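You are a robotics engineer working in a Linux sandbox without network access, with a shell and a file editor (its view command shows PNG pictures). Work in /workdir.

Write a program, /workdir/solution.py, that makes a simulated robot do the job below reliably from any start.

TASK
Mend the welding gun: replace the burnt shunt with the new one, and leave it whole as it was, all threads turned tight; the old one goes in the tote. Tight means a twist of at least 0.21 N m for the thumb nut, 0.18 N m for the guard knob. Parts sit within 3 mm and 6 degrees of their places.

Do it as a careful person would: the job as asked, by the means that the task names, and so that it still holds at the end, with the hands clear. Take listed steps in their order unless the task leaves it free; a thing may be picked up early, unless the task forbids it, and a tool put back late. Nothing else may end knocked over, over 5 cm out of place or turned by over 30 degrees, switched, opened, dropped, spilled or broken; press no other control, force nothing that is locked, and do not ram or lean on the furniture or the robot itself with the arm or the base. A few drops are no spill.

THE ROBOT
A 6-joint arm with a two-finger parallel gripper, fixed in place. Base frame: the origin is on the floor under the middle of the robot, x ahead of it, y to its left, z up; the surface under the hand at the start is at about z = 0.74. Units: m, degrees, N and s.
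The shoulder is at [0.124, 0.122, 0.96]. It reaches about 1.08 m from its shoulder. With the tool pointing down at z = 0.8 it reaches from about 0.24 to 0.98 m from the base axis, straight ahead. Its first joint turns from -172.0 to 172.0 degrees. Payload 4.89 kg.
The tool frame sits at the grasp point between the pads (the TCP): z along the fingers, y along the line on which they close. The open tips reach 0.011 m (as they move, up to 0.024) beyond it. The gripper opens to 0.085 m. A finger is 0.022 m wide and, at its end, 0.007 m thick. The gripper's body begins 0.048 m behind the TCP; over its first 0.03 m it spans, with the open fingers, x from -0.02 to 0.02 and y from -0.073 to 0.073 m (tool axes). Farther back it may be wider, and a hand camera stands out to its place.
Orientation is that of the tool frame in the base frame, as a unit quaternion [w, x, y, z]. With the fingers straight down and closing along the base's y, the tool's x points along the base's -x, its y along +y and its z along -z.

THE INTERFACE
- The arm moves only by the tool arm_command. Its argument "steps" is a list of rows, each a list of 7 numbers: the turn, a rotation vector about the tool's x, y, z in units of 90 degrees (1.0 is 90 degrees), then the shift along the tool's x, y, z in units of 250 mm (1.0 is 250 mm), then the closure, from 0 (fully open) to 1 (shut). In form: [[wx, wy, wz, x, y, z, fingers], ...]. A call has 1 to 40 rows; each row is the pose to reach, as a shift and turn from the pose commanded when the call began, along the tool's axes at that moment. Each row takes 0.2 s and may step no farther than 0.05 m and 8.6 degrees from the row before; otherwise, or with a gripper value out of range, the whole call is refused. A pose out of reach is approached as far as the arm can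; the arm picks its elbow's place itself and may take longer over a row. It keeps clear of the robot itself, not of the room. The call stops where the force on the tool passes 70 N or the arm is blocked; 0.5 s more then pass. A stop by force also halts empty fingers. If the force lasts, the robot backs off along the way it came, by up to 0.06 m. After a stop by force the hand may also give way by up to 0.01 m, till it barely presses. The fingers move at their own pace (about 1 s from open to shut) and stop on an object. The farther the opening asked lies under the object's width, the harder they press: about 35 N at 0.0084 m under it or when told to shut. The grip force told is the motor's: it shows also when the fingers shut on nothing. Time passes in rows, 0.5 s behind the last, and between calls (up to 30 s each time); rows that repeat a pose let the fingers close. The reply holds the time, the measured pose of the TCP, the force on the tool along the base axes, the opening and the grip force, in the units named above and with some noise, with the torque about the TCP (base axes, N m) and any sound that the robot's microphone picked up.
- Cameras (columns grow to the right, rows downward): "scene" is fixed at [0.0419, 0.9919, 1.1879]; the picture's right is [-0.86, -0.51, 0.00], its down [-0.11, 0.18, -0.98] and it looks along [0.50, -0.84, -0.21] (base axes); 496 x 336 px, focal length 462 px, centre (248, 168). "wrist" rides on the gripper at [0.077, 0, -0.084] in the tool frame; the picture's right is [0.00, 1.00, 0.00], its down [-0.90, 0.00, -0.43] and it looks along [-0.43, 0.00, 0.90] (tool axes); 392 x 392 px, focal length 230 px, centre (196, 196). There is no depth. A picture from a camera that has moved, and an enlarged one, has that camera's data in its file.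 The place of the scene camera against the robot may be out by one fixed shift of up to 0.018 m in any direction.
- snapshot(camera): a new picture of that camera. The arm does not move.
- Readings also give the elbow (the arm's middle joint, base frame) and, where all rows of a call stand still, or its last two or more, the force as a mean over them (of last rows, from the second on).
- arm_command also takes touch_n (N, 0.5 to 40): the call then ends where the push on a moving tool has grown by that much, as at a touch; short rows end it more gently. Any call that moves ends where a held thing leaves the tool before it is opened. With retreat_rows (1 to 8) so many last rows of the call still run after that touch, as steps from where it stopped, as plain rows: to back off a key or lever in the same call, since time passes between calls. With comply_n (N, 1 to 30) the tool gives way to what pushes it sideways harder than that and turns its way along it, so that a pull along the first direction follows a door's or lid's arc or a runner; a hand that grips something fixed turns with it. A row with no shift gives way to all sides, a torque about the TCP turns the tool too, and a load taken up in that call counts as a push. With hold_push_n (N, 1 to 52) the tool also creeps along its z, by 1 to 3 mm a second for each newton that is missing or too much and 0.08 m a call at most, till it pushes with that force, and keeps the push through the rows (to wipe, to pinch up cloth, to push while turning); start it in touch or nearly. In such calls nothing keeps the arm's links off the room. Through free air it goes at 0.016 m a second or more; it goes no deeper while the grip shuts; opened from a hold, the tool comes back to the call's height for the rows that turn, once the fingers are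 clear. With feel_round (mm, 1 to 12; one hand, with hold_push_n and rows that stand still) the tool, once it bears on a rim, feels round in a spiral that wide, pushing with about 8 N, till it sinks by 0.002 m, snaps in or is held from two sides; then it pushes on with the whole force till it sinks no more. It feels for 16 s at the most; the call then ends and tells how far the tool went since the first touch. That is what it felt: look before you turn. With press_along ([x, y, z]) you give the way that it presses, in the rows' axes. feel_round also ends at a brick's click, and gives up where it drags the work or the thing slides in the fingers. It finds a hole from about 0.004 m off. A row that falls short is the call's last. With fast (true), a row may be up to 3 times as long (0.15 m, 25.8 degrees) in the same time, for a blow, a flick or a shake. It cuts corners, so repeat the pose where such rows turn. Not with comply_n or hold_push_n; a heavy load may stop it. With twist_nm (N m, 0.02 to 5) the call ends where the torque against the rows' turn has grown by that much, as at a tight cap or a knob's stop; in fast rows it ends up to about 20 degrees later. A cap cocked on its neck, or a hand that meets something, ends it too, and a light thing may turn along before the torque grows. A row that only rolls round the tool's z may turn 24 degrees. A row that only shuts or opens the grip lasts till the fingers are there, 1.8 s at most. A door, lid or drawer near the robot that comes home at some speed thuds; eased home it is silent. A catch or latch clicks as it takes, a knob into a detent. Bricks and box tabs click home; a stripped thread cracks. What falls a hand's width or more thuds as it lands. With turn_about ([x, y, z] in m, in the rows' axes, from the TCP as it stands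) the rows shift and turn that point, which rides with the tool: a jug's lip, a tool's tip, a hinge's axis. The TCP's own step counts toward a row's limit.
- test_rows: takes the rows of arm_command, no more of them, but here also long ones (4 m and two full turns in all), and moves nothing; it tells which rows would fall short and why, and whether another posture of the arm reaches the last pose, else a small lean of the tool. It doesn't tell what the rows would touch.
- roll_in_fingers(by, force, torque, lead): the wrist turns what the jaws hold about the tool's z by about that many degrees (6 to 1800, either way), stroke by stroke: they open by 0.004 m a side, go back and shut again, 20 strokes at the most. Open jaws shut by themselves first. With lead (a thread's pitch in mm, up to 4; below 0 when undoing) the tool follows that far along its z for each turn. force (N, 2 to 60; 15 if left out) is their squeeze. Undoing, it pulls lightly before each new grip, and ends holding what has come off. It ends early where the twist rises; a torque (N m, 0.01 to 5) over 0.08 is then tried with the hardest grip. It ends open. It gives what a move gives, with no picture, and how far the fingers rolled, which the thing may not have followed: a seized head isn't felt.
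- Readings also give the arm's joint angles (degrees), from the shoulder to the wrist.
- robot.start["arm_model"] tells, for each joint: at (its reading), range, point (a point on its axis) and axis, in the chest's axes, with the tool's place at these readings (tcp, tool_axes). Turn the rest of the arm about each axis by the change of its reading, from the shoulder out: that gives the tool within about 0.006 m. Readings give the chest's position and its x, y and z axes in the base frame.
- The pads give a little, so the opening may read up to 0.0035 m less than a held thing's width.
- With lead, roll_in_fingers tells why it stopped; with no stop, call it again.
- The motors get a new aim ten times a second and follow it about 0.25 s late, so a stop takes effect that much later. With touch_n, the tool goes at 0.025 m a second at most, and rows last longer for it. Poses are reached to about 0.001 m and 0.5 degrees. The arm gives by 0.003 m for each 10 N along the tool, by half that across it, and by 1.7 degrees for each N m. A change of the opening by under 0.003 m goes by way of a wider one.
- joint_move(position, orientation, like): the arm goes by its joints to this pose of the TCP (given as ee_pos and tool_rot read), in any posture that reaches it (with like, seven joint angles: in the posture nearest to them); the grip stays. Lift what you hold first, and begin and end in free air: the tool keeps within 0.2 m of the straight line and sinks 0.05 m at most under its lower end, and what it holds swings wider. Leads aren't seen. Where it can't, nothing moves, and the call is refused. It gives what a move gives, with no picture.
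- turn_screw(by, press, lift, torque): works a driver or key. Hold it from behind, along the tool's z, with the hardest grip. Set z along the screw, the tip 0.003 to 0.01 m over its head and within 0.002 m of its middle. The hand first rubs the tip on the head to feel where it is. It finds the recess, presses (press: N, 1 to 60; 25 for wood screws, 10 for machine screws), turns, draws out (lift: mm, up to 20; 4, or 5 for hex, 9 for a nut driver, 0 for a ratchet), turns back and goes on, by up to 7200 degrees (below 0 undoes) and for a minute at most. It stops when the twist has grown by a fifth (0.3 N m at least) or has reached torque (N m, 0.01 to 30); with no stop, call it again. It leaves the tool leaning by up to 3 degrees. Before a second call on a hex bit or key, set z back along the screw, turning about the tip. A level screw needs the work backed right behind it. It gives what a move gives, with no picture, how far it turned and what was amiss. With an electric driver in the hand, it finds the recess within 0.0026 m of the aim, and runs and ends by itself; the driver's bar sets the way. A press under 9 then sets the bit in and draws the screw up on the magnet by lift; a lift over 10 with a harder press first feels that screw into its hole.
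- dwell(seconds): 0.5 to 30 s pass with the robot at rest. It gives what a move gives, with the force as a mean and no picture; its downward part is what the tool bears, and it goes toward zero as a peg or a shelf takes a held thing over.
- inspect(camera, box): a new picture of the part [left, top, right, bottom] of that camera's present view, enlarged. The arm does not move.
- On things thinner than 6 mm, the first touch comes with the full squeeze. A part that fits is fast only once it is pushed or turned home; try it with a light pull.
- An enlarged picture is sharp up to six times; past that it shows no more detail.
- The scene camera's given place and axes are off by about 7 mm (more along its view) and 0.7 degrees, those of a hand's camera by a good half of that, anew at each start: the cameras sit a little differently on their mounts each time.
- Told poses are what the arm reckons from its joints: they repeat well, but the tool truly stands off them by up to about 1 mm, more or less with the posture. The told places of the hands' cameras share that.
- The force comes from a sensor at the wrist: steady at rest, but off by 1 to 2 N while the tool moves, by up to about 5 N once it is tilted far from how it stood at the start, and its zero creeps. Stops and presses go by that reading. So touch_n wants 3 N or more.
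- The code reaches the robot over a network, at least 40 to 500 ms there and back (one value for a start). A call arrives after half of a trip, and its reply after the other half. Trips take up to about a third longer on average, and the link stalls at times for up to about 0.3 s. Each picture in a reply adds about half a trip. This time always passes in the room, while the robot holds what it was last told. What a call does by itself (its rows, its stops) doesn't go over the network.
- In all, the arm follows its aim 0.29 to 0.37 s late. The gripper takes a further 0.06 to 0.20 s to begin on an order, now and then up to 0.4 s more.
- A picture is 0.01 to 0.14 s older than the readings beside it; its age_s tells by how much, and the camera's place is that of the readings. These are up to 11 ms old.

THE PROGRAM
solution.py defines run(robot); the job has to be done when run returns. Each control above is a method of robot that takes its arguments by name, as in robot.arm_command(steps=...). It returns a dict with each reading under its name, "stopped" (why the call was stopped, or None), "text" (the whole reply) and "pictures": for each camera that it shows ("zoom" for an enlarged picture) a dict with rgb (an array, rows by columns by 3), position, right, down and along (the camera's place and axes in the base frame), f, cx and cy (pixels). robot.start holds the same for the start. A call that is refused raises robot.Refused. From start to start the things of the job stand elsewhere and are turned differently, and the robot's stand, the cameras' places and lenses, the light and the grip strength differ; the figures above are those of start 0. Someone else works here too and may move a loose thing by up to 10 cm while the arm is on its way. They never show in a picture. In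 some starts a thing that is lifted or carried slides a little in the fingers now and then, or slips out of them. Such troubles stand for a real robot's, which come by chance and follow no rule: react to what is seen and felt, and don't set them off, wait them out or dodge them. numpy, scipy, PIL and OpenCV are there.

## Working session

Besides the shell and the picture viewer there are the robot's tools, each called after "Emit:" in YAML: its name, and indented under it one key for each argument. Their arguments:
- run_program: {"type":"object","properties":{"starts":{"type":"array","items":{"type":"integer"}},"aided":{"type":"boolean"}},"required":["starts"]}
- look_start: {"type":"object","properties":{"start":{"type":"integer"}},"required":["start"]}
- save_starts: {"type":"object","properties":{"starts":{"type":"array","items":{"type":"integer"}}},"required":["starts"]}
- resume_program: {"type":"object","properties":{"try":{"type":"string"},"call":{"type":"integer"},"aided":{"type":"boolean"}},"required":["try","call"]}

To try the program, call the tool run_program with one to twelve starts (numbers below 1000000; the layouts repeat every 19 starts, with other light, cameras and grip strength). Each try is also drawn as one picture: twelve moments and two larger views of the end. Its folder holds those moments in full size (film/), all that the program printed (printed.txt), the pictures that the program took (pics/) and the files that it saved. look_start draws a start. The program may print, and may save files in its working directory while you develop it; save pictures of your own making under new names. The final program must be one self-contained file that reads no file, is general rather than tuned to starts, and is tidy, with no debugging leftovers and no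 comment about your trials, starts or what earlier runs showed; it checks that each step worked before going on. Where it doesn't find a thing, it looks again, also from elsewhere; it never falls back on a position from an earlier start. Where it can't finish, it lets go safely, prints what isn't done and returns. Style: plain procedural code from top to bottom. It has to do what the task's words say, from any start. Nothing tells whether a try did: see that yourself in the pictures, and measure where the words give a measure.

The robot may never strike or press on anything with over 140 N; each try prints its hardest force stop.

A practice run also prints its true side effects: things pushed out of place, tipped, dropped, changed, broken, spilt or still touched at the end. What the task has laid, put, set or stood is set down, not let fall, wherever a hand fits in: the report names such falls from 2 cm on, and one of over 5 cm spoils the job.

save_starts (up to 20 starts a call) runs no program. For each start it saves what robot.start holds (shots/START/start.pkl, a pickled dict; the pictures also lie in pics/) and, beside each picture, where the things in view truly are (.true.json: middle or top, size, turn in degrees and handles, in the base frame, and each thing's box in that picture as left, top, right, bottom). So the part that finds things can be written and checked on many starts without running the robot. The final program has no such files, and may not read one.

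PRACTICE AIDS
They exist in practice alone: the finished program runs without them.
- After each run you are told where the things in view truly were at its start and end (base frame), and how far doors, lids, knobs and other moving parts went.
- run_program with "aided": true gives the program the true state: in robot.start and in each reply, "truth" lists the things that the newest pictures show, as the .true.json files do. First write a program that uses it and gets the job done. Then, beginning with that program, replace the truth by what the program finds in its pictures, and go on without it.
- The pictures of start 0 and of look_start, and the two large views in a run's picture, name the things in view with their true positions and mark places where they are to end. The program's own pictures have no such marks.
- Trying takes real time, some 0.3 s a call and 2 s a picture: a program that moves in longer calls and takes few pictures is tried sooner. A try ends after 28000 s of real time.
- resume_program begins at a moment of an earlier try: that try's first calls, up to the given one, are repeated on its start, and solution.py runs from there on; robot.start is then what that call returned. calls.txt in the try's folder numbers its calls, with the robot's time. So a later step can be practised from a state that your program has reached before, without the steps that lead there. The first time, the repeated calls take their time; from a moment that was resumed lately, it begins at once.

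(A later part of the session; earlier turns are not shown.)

View /workdir/runs/015_start0/film.png

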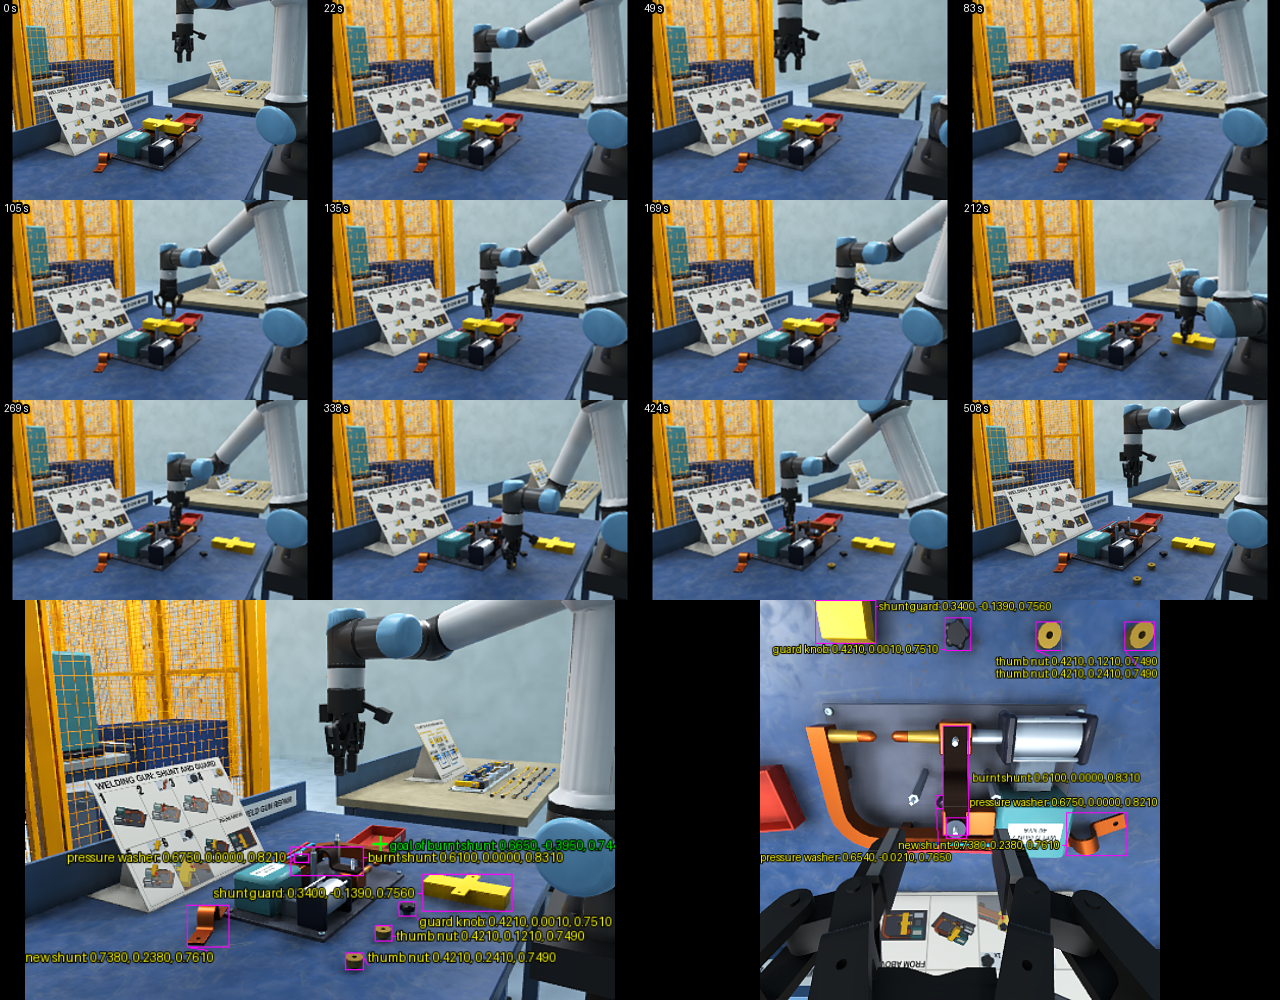

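```bash
cd /workdir; cat dev/main.py
```

```text
"""Mend the welding gun: take it apart, swap the shunt, and put it together again.

Poses are 4 x 4 matrices in the base frame. A part's frame is at the middle of its underside, x along
its length. The gun's frame is on the bench under the guard's middle, x toward the leaflet.
"""
from types import SimpleNamespace as Record

import cv2
import numpy as np
from numpy.linalg import inv, norm
from scipy.ndimage import maximum_filter1d
from scipy.optimize import least_squares
from scipy.spatial.transform import Rotation

BENCH_Z = 0.74          # rough height of the bench; the true one is felt
FULL_OPENING = 0.085
FINGER_REACH = 0.0242   # of the shut fingertips beyond the TCP
GIVE = 0.0003           # of the arm along the tool, in m per N
CARRY_HEIGHT = 0.15     # above the bench; clears the knob and the guard's posts
STROKE = 300            # degrees of wrist roll for each grip on a thread
TRIES = 5

# Fixed obstacles in the gun's frame: x from, x to, y from, y to, top.
FIXTURES = [
    (-0.112, 0.130, -0.198, 0.196, 0.008),      # base plate
    (-0.100, 0.122, -0.192, 0.175, 0.075),      # arms and cables
    (-0.100, 0.122, 0.058, 0.175, 0.083),       # cylinder and transformer
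    (-0.008, 0.008, -0.060, 0.060, 0.135),      # the guard's posts
    (0.160, 0.600, -0.300, 0.300, 0.090),       # room left for the leaflet, which leans back
    (0.200, 0.600, -0.300, 0.300, 0.270),
]

now = Record()          # the robot, its last reading, and all that is known of the work


class Setback(Exception):
    """A step did not work out."""


# ---------------------------------------------------------------- geometry

def pose(x=0.0, y=0.0, z=0.0, yaw=0.0):
    return nudge([x, y, z, 0.0, 0.0, np.radians(yaw)])


def nudge(values):
    """The pose for a shift and a rotation vector."""
    result = np.eye(4)
    result[:3, 3] = values[:3]
    result[:3, :3] = Rotation.from_rotvec(values[3:6]).as_matrix()
    return result


def pointing_down(x, y, z, yaw):
    return pose(x, y, z, yaw) @ np.diag([1.0, -1.0, -1.0, 1.0])


def raised(frame, height):
    return pose(z=height) @ frame


def apply(frame, points):
    return np.asarray(points) @ frame[:3, :3].T + frame[:3, 3]


def heading(frame):
    return np.degrees(np.arctan2(frame[1, 0], frame[0, 0]))


def tilt(frame):
    return np.degrees(np.arccos(min(1.0, abs(frame[2, 2]))))


def apart(a, b):
    return norm(a[:2, 3] - b[:2, 3])


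def wrap(angle, period=360):
    return (angle + period / 2) % period - period / 2


def lattice(xs, ys, zs):
    return np.stack(np.meshgrid(xs, ys, zs), -1).reshape(-1, 3)


# ---------------------------------------------------------------- the parts

def circle(x, y, radius, count):
    """Edge points as rows of x, y, outward normal x, y, and the height of the wall below."""
    angles = np.linspace(0, 2 * np.pi, count, endpoint=False)
    cos, sin = np.cos(angles), np.sin(angles)
    return np.column_stack([x + radius * cos, y + radius * sin, cos, sin, 0 * cos])


def sides(start, end, wall, count):
    """Edge points of a straight side (the part lies to its left) and of its three mirror images."""
    along = np.subtract(end, start) / norm(np.subtract(end, start))
    rows = np.array([[*point, along[1], -along[0], wall] for point in np.linspace(start, end, count)])
    return np.vstack([rows * [sx, sy, sx, sy, 1] for sx in (1, -1) for sy in (1, -1)])


def is_warm(rgb):
    return rgb[..., 0] > 1.1 * rgb[..., 2]


def is_yellow(rgb):
    return is_warm(rgb) & (rgb[..., 1] > 0.72 * rgb[..., 0]) & (rgb[..., 1] > 1.15 * rgb[..., 2])


def is_red(rgb):
    return is_warm(rgb) & (rgb[..., 0] > 1.25 * rgb[..., 1])


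def is_copper(rgb):
    return is_warm(rgb) & (rgb[..., 0] > 110)


def is_brass(rgb):
    return (rgb[..., 0] > 0.97 * rgb[..., 2]) & (rgb[..., 0] > 110)


def is_steel(rgb):
    return rgb[..., 2] > 1.03 * rgb[..., 0]


def is_grey(rgb):
    return (np.ptp(rgb, axis=-1) < 0.2 * rgb.max(-1) + 8) & (rgb.max(-1) < 170)


def is_dark(rgb):
    return rgb.max(-1) < 120


def make_kind(size, top, edges, face, colour, grasp=(0, 0, 0), width=0.0, turns=(0,), **more):
    """top: height of the edges; face: points on the coloured face; grasp: the TCP's x, height and yaw;
    width: the opening when gripped; turns: the yaws in which the part serves equally well."""
    is_round = len(turns) > 2
    return Record(size=np.array(size), top=top, edges=np.vstack(edges), face=face[:, :2], colour=colour,
                  hold=inv(pointing_down(grasp[0], 0, *grasp[1:])), width=width, turns=turns,
                  is_round=is_round, cells=(0.0004, 0.001) if is_round else (0.002, 0.002), **{"pitch": 0.0, "rough": 100, **more})


# pin: how far the stud stands above the seated part's underside; thread: the travel while it is engaged.
ANY_TURN = range(0, 360, 15)
KNOB = make_kind((0.035, 0.035, 0.023), 0.023, [circle(0, 0, 0.012, 72)], circle(0, 0, 0.0095, 32), is_grey,
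                 (0, 0.028, 0), 0.033, ANY_TURN, pin=0.0115, pitch=0.001, thread=0.006, torque=0.38, rough=5)
NUT = make_kind((0.030, 0.030, 0.018), 0.018, [circle(0, 0, 0.0149, 72), circle(0, 0, 0.0041, 36)],
                circle(0, 0, 0.010, 16), is_brass,
                (0, 0.0265, 0), 0.0295, ANY_TURN, pin=0.012, pitch=0.00125, thread=0.0083, torque=0.42)
WASHER = make_kind((0.031, 0.031, 0.010), 0.010, [circle(0, 0, 0.0155, 72), circle(0, 0, 0.0045, 36)],
                   circle(0, 0, 0.010, 16), is_steel, (0, 0.0255, 0), 0.031, ANY_TURN, pin=0.022)
GUARD = make_kind((0.176, 0.132, 0.033), 0.033,
                  [sides((0.088, 0.002), (0.088, 0.026), 0.033, 6), sides((0.084, 0.028), (0.018, 0.028), 0.033, 12),
                   sides((0.014, 0.034), (0.014, 0.064), 0.002, 12), sides((0.012, 0.066), (0.001, 0.066), 0.002, 6)],
                  lattice(np.linspace(-0.08, 0.08, 9), (-0.02, 0, 0.02), 0), is_yellow,
                  (-0.028, 0.028, 0), 0.056, pin=0.014)
SHUNT_SHAPE = ((0.164, 0.032, 0.043), 0.006,
               [sides((0.082, 0.002), (0.082, 0.014), 0.006, 6), sides((0.080, 0.016), (0.038, 0.016), 0.006, 12),
                circle(0.065, 0, 0.0049, 20), circle(-0.065, 0, 0.0049, 20)],
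               lattice((-0.076, -0.054, -0.044, 0.044, 0.054, 0.076), (-0.01, 0, 0.01), 0))
NEW_SHUNT = make_kind(*SHUNT_SHAPE, is_copper, (0, 0.037, 90), 0.043, (0, 180), pin=0.028)
BURNT_SHUNT = make_kind(*SHUNT_SHAPE, is_dark, (0, 0.037, 90), 0.043, (0, 180), pin=0.028)
TOTE = make_kind((0.206, 0.106, 0.035), 0.035,
                 [sides((0.103, 0.004), (0.103, 0.050), 0.035, 10), sides((0.100, 0.053), (0.004, 0.053), 0.035, 18)],
                 lattice(np.linspace(-0.09, 0.09, 9), (-0.04, 0.04), 0), is_red)
TOTE_FLOOR = 0.004

# Name, kind, and seat in the gun's frame.
PARTS = [
    ("knob", KNOB, (0, -0.052, 0.121)),
    ("guard", GUARD, (0, 0, 0.088)),
    ("front nut", NUT, (-0.065, 0, 0.086)),
    ("rear nut", NUT, (0.065, 0, 0.086)),
    ("front washer", WASHER, (-0.065, 0, 0.076)),
    ("rear washer", WASHER, (0.065, 0, 0.076)),
    ("burnt shunt", BURNT_SHUNT, (0, 0, 0.070)),
    ("new shunt", NEW_SHUNT, (0, 0, 0.070)),
    ("tote", TOTE, (0, 0, 0)),
]


def corners(kind):
    return lattice((-0.5, 0.5), (-0.5, 0.5), (0, 1)) * kind.size


# ---------------------------------------------------------------- moving the arm

def note(reading):
    w, x, y, z = reading["tool_rot"]
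    now.reading = reading
    now.tool = nudge([*reading["ee_pos"], *Rotation.from_quat([x, y, z, w]).as_rotvec()])
    return reading


def command(rows, **options):
    """Run rows of turn (degrees) and shift (m); tell whether they were stopped."""
    steps = [[*(np.divide(row[:3], 90)), *(np.divide(row[3:], 0.25)), now.closure] for row in rows]
    stopped = note(now.robot.arm_command(steps=np.array(steps).tolist(), **options))["stopped"]
    if now.held is not None:
        if stopped:
            note(now.robot.arm_command(steps=[[0, 0, 0, 0, 0, 0, now.closure]] * 4))
        if now.reading["opening"] < 0.6 * now.held.kind.width:
            part, now.held = now.held, None
            part.place = pose(*now.tool[:2, 3], now.gun[2, 3], heading(now.tool @ now.hold))
            raise Setback(f"the {part.name} slipped out of the fingers")
    return bool(stopped)


def set_opening(width):
    now.closure = float(np.clip(1 - width / FULL_OPENING, 0, 1))
    command([[0] * 6])


def lift_force():
    return now.reading.get("mean force", now.reading["force"])[2]


def wrist_angle(tool):
    """The last joint's angle with the tool pointing down at this pose."""
    x, y = tool[:2, 3] - now.shoulder[:2]
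    first_joint = np.degrees(np.arctan2(y, x) - np.arcsin(0.134 / max(np.hypot(x, y), 0.2)))
    return wrap(first_joint + 180 - heading(tool))


def spare_reach(tool):
    rise = tool[2, 3] + 0.242 - now.shoulder[2]
    return np.hypot(np.sqrt(0.815 ** 2 - rise ** 2) + 0.1, 0.127) - norm(tool[:2, 3] - now.shoulder[:2])


def within_reach(tool):
    outward = tool[:2, 3] - now.shoulder[:2]
    return pose(*(outward / norm(outward) * min(0.0, spare_reach(tool)))) @ tool


def move(goal, step=0.04, pivot=(0, 0, 0), **options):
    """Take the pivot straight to its place at the goal, rolling the way that the wrist's range allows."""
    for _ in range(5):
        start = now.tool
        roll_by = wrap(heading(goal) - heading(start))
        roll_by += 360 * round((now.reading["joint angles"][6] - roll_by - wrist_angle(goal)) / 360)
        lean = Rotation.from_matrix((pose(yaw=-roll_by) @ goal @ inv(start))[:3, :3]).as_rotvec()
        origin, shift = apply(start, pivot), apply(goal, pivot) - apply(start, pivot)
        count = 1 + int(max(norm(shift) / step, (abs(roll_by) + np.degrees(norm(lean))) / 8))
        limit = 20 if abs(roll_by) > 160 else 38
        rows = []
        for share in np.arange(1, min(count, limit) + 1) / count:
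            between = pose(yaw=share * roll_by) @ nudge([0, 0, 0, *(share * lean)]) @ start
            between[:3, 3] = origin + share * shift - between[:3, :3] @ pivot
            relative = inv(start) @ between
            rows.append([*Rotation.from_matrix(relative[:3, :3]).as_rotvec(degrees=True), *relative[:3, 3]])
        if command(rows + rows[-1:] * 2, **options):
            return True
        if count <= limit:
            break
    return False


def go(goal, **options):
    """A move that should meet nothing."""
    if move(within_reach(goal), **options):
        raise Setback(f"the hand met something ({now.reading['stopped'] or 'by touch'})")


def lower(goal):
    """Move gently toward the goal; tell whether something was touched."""
    return move(goal, step=0.002, touch_n=4)


def roll(angle, rise=0.0, pull=0.0, **options):
    """Roll anticlockwise as seen from above while rising; then pull up a little more."""
    count = 1 + int(abs(angle) / 23.5)
    rows = [[0, 0, -angle * share, 0, 0, -rise * share] for share in np.arange(1, count + 1) / count]
    return command(rows + [[0, 0, -angle, 0, 0, -rise - pull]] * 3, **options)


def carry_height():
    hang = FINGER_REACH if now.held is None else max(FINGER_REACH, now.hold[2, 3])
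    return now.gun[2, 3] + CARRY_HEIGHT + hang


def rise():
    if now.tool[2, 3] < carry_height() - 0.005:
        go(raised(now.tool, carry_height() - now.tool[2, 3]))


def travel(goal):
    """Go up, across on the side away from the leaflet, and gently down to the goal."""
    if apart(now.tool, goal) > 0.01 or abs(wrap(heading(goal) - heading(now.tool))) > 10:
        height = max(carry_height(), now.tool[2, 3], goal[2, 3])
        ends = [raised(end, height - end[2, 3]) for end in (now.tool, goal)]
        clear = [pose(*(now.gun[:2, 0] * min(0.0, 0.07 - (inv(now.gun) @ end)[0, 3]))) @ end for end in ends]
        for waypoint in (ends[0], *clear, ends[1]):
            if norm(within_reach(waypoint) - now.tool) > 0.02:
                go(waypoint)
    if goal[2, 3] < min(carry_height(), now.tool[2, 3]) - 0.005:
        go(goal, step=0.005, touch_n=8)
    else:
        go(goal)


# ---------------------------------------------------------------- keeping clear

def hand_points(width):
    """Points on the underside of the fingers, knuckles, body and camera, in the tool's frame."""
    both = np.array([-1, 1])
    return np.vstack([lattice(0.011 * both, (width / 2 + 0.01) * both, 0.022),
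                      lattice(0.02 * both, (width / 2 + 0.035) * both, -0.002),
                      lattice(0.04 * both, 0.075 * both, -0.04),
                      lattice((0.05, 0.11), 0.03 * both, -0.06)])


def clearance(points, ignoring=(), fixtures=True):
    """How far the points keep from the fixtures and the loose things; below zero where they intrude."""
    boxes = [(now.gun, box) for box in FIXTURES if fixtures]
    for part in now.parts.values():
        if part.place is not None and not part.on_gun and part.name not in ignoring:
            x, y, top = part.kind.size
            boxes.append((part.place, (-x / 2, x / 2, -y / 2, y / 2, top)))
    least = 1.0
    for frame, (x0, x1, y0, y1, top) in boxes:
        x, y, z = apply(inv(frame), points).T
        least = min(least, np.max([x0 - x, x - x1, y0 - y, y - y1, z - top], axis=0).min())
    return least


def open_width(kind):
    return kind.width + 0.017


def hand_pose(part, place, hold):
    """Of the tool poses that have the part at this place, the one with room for the hand."""
    def merit(tool):
        room = clearance(apply(tool, hand_points(open_width(part.kind))), (part.name, now.aside),
                         fixtures=apart(place, part.seat) > 0.01)
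        wrist = abs(wrist_angle(tool))
        return min(room, 0.01) - (wrist > 165) - 1e-5 * wrist - 2e-5 * abs(wrap(heading(tool) - now.work_yaw))

    return max((place @ pose(yaw=turn) @ inv(hold) for turn in part.kind.turns), key=merit)


def free_spot(part):
    """A place on the bench near the gun, within reach and with room all round."""
    outline = lattice(np.linspace(-0.5, 0.5, 9), np.linspace(-0.5, 0.5, 7), 0) * part.kind.size
    hand = apply(inv(part.kind.hold), hand_points(open_width(part.kind)))
    best, best_merit = None, -np.inf
    for x, y, _ in lattice(np.arange(-0.33, 0.3, 0.02), np.arange(-0.52, 0.53, 0.02), 0):
        place = pose(*apply(now.gun, (x, y, 0)), now.work_yaw)
        if spare_reach(raised(place @ inv(part.kind.hold), 0.05)) < 0.015 or (x > 0.08 and abs(y) < 0.42):
            continue
        room = min(clearance(apply(place, outline), (part.name,)) - 0.02,
                   clearance(apply(place, hand), (part.name,)))
        merit = 8 * min(room, 0.035) - np.hypot(x, y) - sum(apart(place, bad) < 0.06 for bad in now.bad_spots)
        merit += 1.5 * min(0.2, apart(place, now.parts["new shunt"].place))
        if room > 0.008 and merit > best_merit:
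            best, best_merit = place, merit
    if best is None:
        raise Setback(f"there is no room on the bench for the {part.name}")
    return best


# ---------------------------------------------------------------- seeing
< truncated lines 363-588 >
...   for distance, bearing in stations:
        go(pose(yaw=bearing) @ pointing_down(distance, 0, BENCH_Z + 0.36, 180))
        view = look()
        place = find(view, guard, pose(*now.tool[:2, 3], BENCH_Z + guard.offset[2]), 0.3)
        if place is not None:
            def teal(gun):
                top = lattice(np.linspace(0.03, 0.11, 9), np.linspace(0.07, 0.16, 9), 0.082)
                return np.mean(sample(view.image, project(view, apply(gun, top))[None]) @ [-1, 2, -1])

            set_gun(max((place @ pose(z=-guard.offset[2], yaw=turn) for turn in (0, 180)), key=teal))
            return
    raise Setback("the gun is nowhere to be seen")


def set_gun(gun):
    now.gun = gun
    now.work_yaw = min((heading(gun), heading(gun) + 180), key=lambda yaw: abs(wrist_angle(pose(*gun[:3, 3], yaw))))
    for part in now.parts.values():
        part.seat = pose(*apply(gun, part.offset), now.work_yaw)
        if part.on_gun:
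            part.place = part.seat


def feel_height():
    """Touch the guard's top to learn the true height of the work."""
    set_opening(0.008)
    top = now.parts["guard"].offset[2] + GUARD.top
    touch = pointing_down(*apply(now.gun, (-0.045, 0, top + FINGER_REACH)), now.work_yaw)
    travel(raised(touch, 0.035))
    if not lower(raised(touch, -0.03)):
        raise Setback("the guard was not felt")
    set_gun(raised(now.gun, now.tool[2, 3] - touch[2, 3]))
    rise()
    set_opening(FULL_OPENING)


def calibrate():
    """Fit the wrist camera's error and the gun's place to the guard's outline in views from all round."""
    guard = now.parts["guard"]
    views, mounts = [], []
    for x, y, height, turn in [(0.03, 0, 0.23, -90), (0.03, 0, 0.23, 90), (0.03, 0, 0.23, 0), (0.01, 0, 0.185, 0),
                               (0.1, 0.25, 0.38, 0), (0.1, -0.25, 0.38, 0)]:
        frame = pose(*now.gun[:3, 3], now.work_yaw)
        travel(frame @ pointing_down(x if height > 0.3 else 0, y, height, turn))
        tool = now.tool
        views.append(look())
        mounts.append(inv(tool) @ views[-1].told)
    now.mount[:3, 3] = np.mean(mounts, axis=0)[:3, 3]
    now.mount[:3, :3] = Rotation.from_matrix(np.array(mounts)[:, :3, :3]).mean().as_matrix()

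    def unpack(values):
        return now.camera_error @ nudge(values[:6] / 1000), pose(values[6] / 1000, values[7] / 1000, 0, values[8] / 10)

    def misfits(values):
        error, change = unpack(values)
        return np.concatenate([misfit(view, guard.seat @ change, edges, view.told @ error)
                               for view, edges in zip(views, traced)])

    values = np.zeros(9)
    for reach in (16, 10, 6, 3, 2, 2):
        error, change = unpack(values)
        for view in views:
            view.camera = view.told @ error
        traced = [trace(view, GUARD, guard.seat @ change, reach) for view in views]
        values = least_squares(misfits, values, loss="cauchy", f_scale=reach / 6).x
    if np.sum(abs(misfits(values)) < 0.8) < 0.5 * len(views) * len(GUARD.edges):
        raise Setback("the guard's outline does not fit the pictures")
    now.camera_error, change = unpack(values)
    set_gun(guard.seat @ change @ inv(guard.seat) @ now.gun)
    return views[-2:]


def survey():
    """Find the gun, the new shunt and the tote."""
    find_gun()
    feel_height()
    views = calibrate()
    for part, side in ((now.parts["tote"], -0.3), (now.parts["new shunt"], 0.3)):
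        found = [find(view, part, now.gun, 0.55) for view in views]
        found = [place for place in found if place is not None]
        part.place = found[0] if found else now.gun @ pose(y=side)
        if not found:
            seek(part)


# ---------------------------------------------------------------- taking and setting down

def shut_on(part):
    set_opening(0.0)
    if abs(now.reading["opening"] - part.kind.width) > 0.005:
        width = now.reading["opening"]
        set_opening(open_width(part.kind))
        raise Setback(f"the fingers shut to {1000 * width:.0f} mm, which is not the {part.name}")


def take_hold(part):
    now.held, now.hold, part.on_gun = part, part.kind.hold, False


def release():
    part, now.held = now.held, None
    part.place = pose(*(now.tool @ now.hold)[:3, 3], heading(now.tool @ now.hold))
    set_opening(open_width(part.kind))


def hover_height(kind):
    """How far above the grasp the fingertips are clear of the part."""
    return kind.size[2] + FINGER_REACH - kind.hold[2, 3] + 0.008


def approach(part):
    """Bring the open fingers just above the part and measure where it is; give the pose of the grasp."""
    kind = part.kind
    for _ in range(TRIES):
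        hover = raised(hand_pose(part, part.place, kind.hold), hover_height(kind))
        if abs(now.reading["opening"] - open_width(kind)) > 0.003:
            rise()
            set_opening(open_width(kind))
        travel(hover)
        place = look_closely(part, part.place, 0.012 if kind.is_round or part.on_gun else 0.1)
        if place is None and part.on_gun:
            raise Setback(f"the {part.name} is not seen on the gun")
        if place is None:
            seek(part)
            continue
        part.place = place
        grasp = hand_pose(part, place, kind.hold)
        if apart(grasp, hover) < 0.015 and abs(wrap(heading(grasp) - heading(hover))) < 20:
            go(raised(grasp, hover_height(kind)))
            return grasp
    raise Setback(f"the {part.name} does not stay in one place")


def reach_down(part, grasp):
    if lower(grasp) and now.tool[2, 3] > grasp[2, 3] + 0.002:
        raise Setback(f"the fingers met something beside the {part.name}")


def new_grip(axis, wrist):
    """Open the fingers and turn the wrist to this angle, with the TCP at the place `axis`."""
    roll(now.reading["joint angles"][6] - wrist, axis[2, 3] - now.tool[2, 3])
    if apart(now.tool, axis) > 0.0008 or tilt(now.tool) > 0.8:
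        move(pointing_down(*axis[:3, 3], heading(now.tool)))


def unscrew(part, grasp):
    """Undo it stroke by stroke, with a light pull after each, till it comes away."""
    kind = part.kind
    lead = kind.pitch * STROKE / 360
    for stroke in range(int(kind.thread / lead) + 6):
        new_grip(raised(grasp, min(stroke * lead, kind.thread)), STROKE / 2)
        unloaded = lift_force()
        shut_on(part)
        roll(STROKE, lead, pull=0.003)
        if lift_force() > unloaded - 4:
            return
        set_opening(open_width(kind))
    raise Setback(f"the {part.name} does not come off its thread")


def record_stud(part):
    """A nut or the knob shows exactly where its stud is, and so where the parts under it belong."""
    for other in now.parts.values():
        if other.kind.is_round and other.offset[:2] == part.offset[:2]:
            other.seat = pose(*part.place[:2, 3], other.seat[2, 3], now.work_yaw)
    front, rear = (now.parts[name].seat[:3, 3] for name in ("front nut", "rear nut"))
    yaw = np.degrees(np.arctan2(*(rear - front)[1::-1]))
    shunt = now.parts["new shunt"]
    shunt.seat = pose(*(front + rear)[:2] / 2, shunt.seat[2, 3], yaw)


def take(part):
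    """Get the part into the hand and up to the carrying height."""
    if now.held is not part:
        grasp = approach(part)
        reach_down(part, grasp)
        if part.on_gun and part.kind.pitch:
            record_stud(part)
            unscrew(part, grasp)
        else:
            shut_on(part)
        was_on_gun = part.on_gun
        take_hold(part)
        if was_on_gun:
            go(raised(now.tool, part.kind.pin + 0.004), step=0.003, touch_n=15)
    rise()


def foot_height(place):
    """How far the held part's underside is above this place."""
    return (now.tool @ now.hold)[2, 3] - place[2, 3]


def set_down(part, place):
    """Lower the held part till it bears, and let go only if that is at about the place's height."""
    goal = hand_pose(part, place, now.hold)
    travel(raised(goal, 0.02))
    if not lower(raised(goal, -0.008)) or foot_height(place) > 0.014:
        now.bad_spots.append(place)
        raise Setback(f"the {part.name} found no level place to stand")
    release()
    part.place[2, 3] = place[2, 3]
    rise()


def park(part):
    take(part)
    set_down(part, free_spot(part))


def discard(part):
    """Lay the part in the tote, which is looked at again from just above its rim."""
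    tote = now.parts["tote"]
    take(part)
    now.aside = tote.name
    for _ in range(TRIES):
        travel(raised(hand_pose(part, tote.place, now.hold), TOTE.top + 0.025))
        place = look_closely(tote, tote.place, 0.12)
        if place is None:
            seek(tote)
            continue
        moved, tote.place = apart(place, tote.place), place
        if moved < 0.008:
            set_down(part, raised(place, TOTE_FLOOR))
            break
    now.aside = None
    if now.held is part:
        raise Setback("the tote does not stay in one place")
    place = look_closely(part, part.place, 0.03)
    if place is None or apart(place, tote.place) > 0.04:
        raise Setback(f"the {part.name} is not seen in the tote")


# ---------------------------------------------------------------- putting together

def measure_hold(part):
    """See how the part sits in the fingers."""
    place = look_closely(part, now.tool @ now.hold, 0.012, (0.002, -0.001, -0.004, -0.007, -0.01))
    if place is None or tilt(place @ inv(now.tool @ part.kind.hold)) > 8:
        raise Setback(f"the {part.name} does not sit well in the fingers")
    now.hold = inv(now.tool) @ place


def slip_on(part):
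    """Lower the held part over its stud, as far as its seat or the start of its thread."""
    kind = part.kind
    rest = raised(part.seat, kind.thread if kind.pitch else 0.0)
    margin = 0.002 if kind.pitch else 0.003
    for _ in range(3):
        travel(raised(hand_pose(part, part.seat, now.hold), kind.pin + 0.014))
        measure_hold(part)
        goal = hand_pose(part, rest, now.hold)
        go(raised(goal, part.seat[2, 3] + kind.pin + 0.005 - rest[2, 3]))
        lower(raised(goal, -0.005))
        if foot_height(rest) > margin:
            command([[0] * 6] * 5, hold_push_n=8, feel_round=4)
            if foot_height(rest) > margin:
                move(raised(now.tool, 0.002))
                lower(raised(now.tool, -foot_height(rest) - 0.005))
        if abs(foot_height(rest)) <= margin:
            return
        go(raised(now.tool, kind.pin + 0.014 - foot_height(part.seat)), step=0.004)
    raise Setback(f"the {part.name} does not go onto its stud")


def start_thread(part):
    """Turn the held part back and then on under a light push, and try it with a light pull."""
    for wrist in (-STROKE / 2, STROKE / 2):
        axis = pose(*(now.tool @ now.hold)[:3, 3])
        goal = axis @ pose(yaw=now.reading["joint angles"][6] - wrist) @ inv(axis) @ now.tool
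        move(goal, pivot=now.hold[:3, 3], hold_push_n=5)
    pushing = lift_force()
    roll(0, pull=GIVE * 5 + 0.003)
    if lift_force() > pushing - 9:
        raise Setback(f"the {part.name} did not take on its thread")


def tighten(part):
    """Run it down by quick strokes; the last turns are made by feel, till the twist is reached twice over."""
    kind = part.kind
    seated = part.seat @ inv(kind.hold)
    lead = kind.pitch * STROKE / 360
    while part.gap > lead + 0.7 * kind.pitch:
        new_grip(raised(seated, part.gap), -STROKE / 2)
        shut_on(part)
        stopped = roll(-STROKE, -lead, twist_nm=0.3)
        set_opening(open_width(kind))
        part.gap -= lead
        if stopped:
            break
    reached = 0
    for _ in range(12):
        new_grip(raised(seated, min(part.gap, kind.pitch) / 2), 0)
        reading = note(now.robot.roll_in_fingers(by=720, force=20, torque=kind.torque, lead=1000 * kind.pitch))
        set_opening(open_width(kind))
        reached = reached + 1 if "rose to the torque" in reading["text"] else 0
        if reached == 2:
            return
    raise Setback(f"the {part.name} does not get tight")


def check_seat(part):
    """Look whether the part sits where it belongs."""
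    kind = part.kind
    go(raised(now.tool, hover_height(kind)))
    travel(raised(hand_pose(part, part.seat, kind.hold), hover_height(kind)))
    place = look_closely(part, part.seat, 0.006, (0.0, 0.003))
    if place is None or norm(place[:3, 3] - part.seat[:3, 3]) > 0.003 or tilt(place) > 5:
        raise Setback(f"the {part.name} is not seen on its seat")
    part.place = part.seat


def fit(part):
    kind = part.kind
    if now.held is part:
        park(part)
    if not part.on_gun:
        take(part)
        slip_on(part)
        if kind.pitch:
            start_thread(part)
            part.gap = kind.thread - kind.pitch * STROKE / 360
        release()
        part.on_gun, part.place = True, part.seat
    elif kind.pitch:
        reach_down(part, approach(part))
    if kind.pitch:
        tighten(part)
    check_seat(part)


# ---------------------------------------------------------------- the job

def persist(action, *arguments):
    """Carry out one step, beginning anew from above after a setback."""
    for remaining in reversed(range(TRIES)):
        try:
            return action(*arguments)
        except Setback as why:
            if not remaining:
                raise
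            print(f"Trying again: {why}.")


def withdraw():
    """Set down whatever is held and take the hand up and away from the gun."""
    if now.held is not None:
        persist(park, now.held)
    rise()
    travel(pointing_down(*apply(now.gun, (-0.05, 0, 0.3)), now.work_yaw))


def run(robot):
    start = robot.start
    now.robot, now.closure, now.held, now.gun, now.aside, now.bad_spots = robot, 0.0, None, None, None, []
    note(start)
    now.shoulder = np.add(start["chest position"], start["arm_model"]["point"][0])
    now.lens = make_view(start["pictures"]["wrist"])
    now.mount, now.camera_error = inv(now.tool) @ now.lens.told, np.eye(4)
    now.parts = {name: Record(name=name, kind=kind, offset=offset, place=None, on_gun=name not in ("new shunt", "tote"))
                 for name, kind, offset in PARTS}

    fasteners = ["knob", "guard", "front nut", "rear nut", "front washer", "rear washer"]
    steps = [("find the gun, the tote and the new shunt", survey)]
    steps += [(f"take off the {name}", park, now.parts[name]) for name in fasteners]
    steps += [("lay the burnt shunt in the tote", discard, now.parts["burnt shunt"])]
    steps += [(f"fit the {name}", fit, now.parts[name]) for name in ["new shunt", *reversed(fasteners)]]
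    try:
        while steps:
            persist(*steps[0][1:])
            print(f"Done: {steps.pop(0)[0]}.")
    except (Setback, robot.Refused) as why:
        print(f"Stopped: {why}. Not done: {'; '.join(step[0] for step in steps)}.")
    try:
        if now.gun is not None:
            withdraw()
    except (Setback, robot.Refused) as why:
        print(f"The hand could not be taken clear: {why}.")
```

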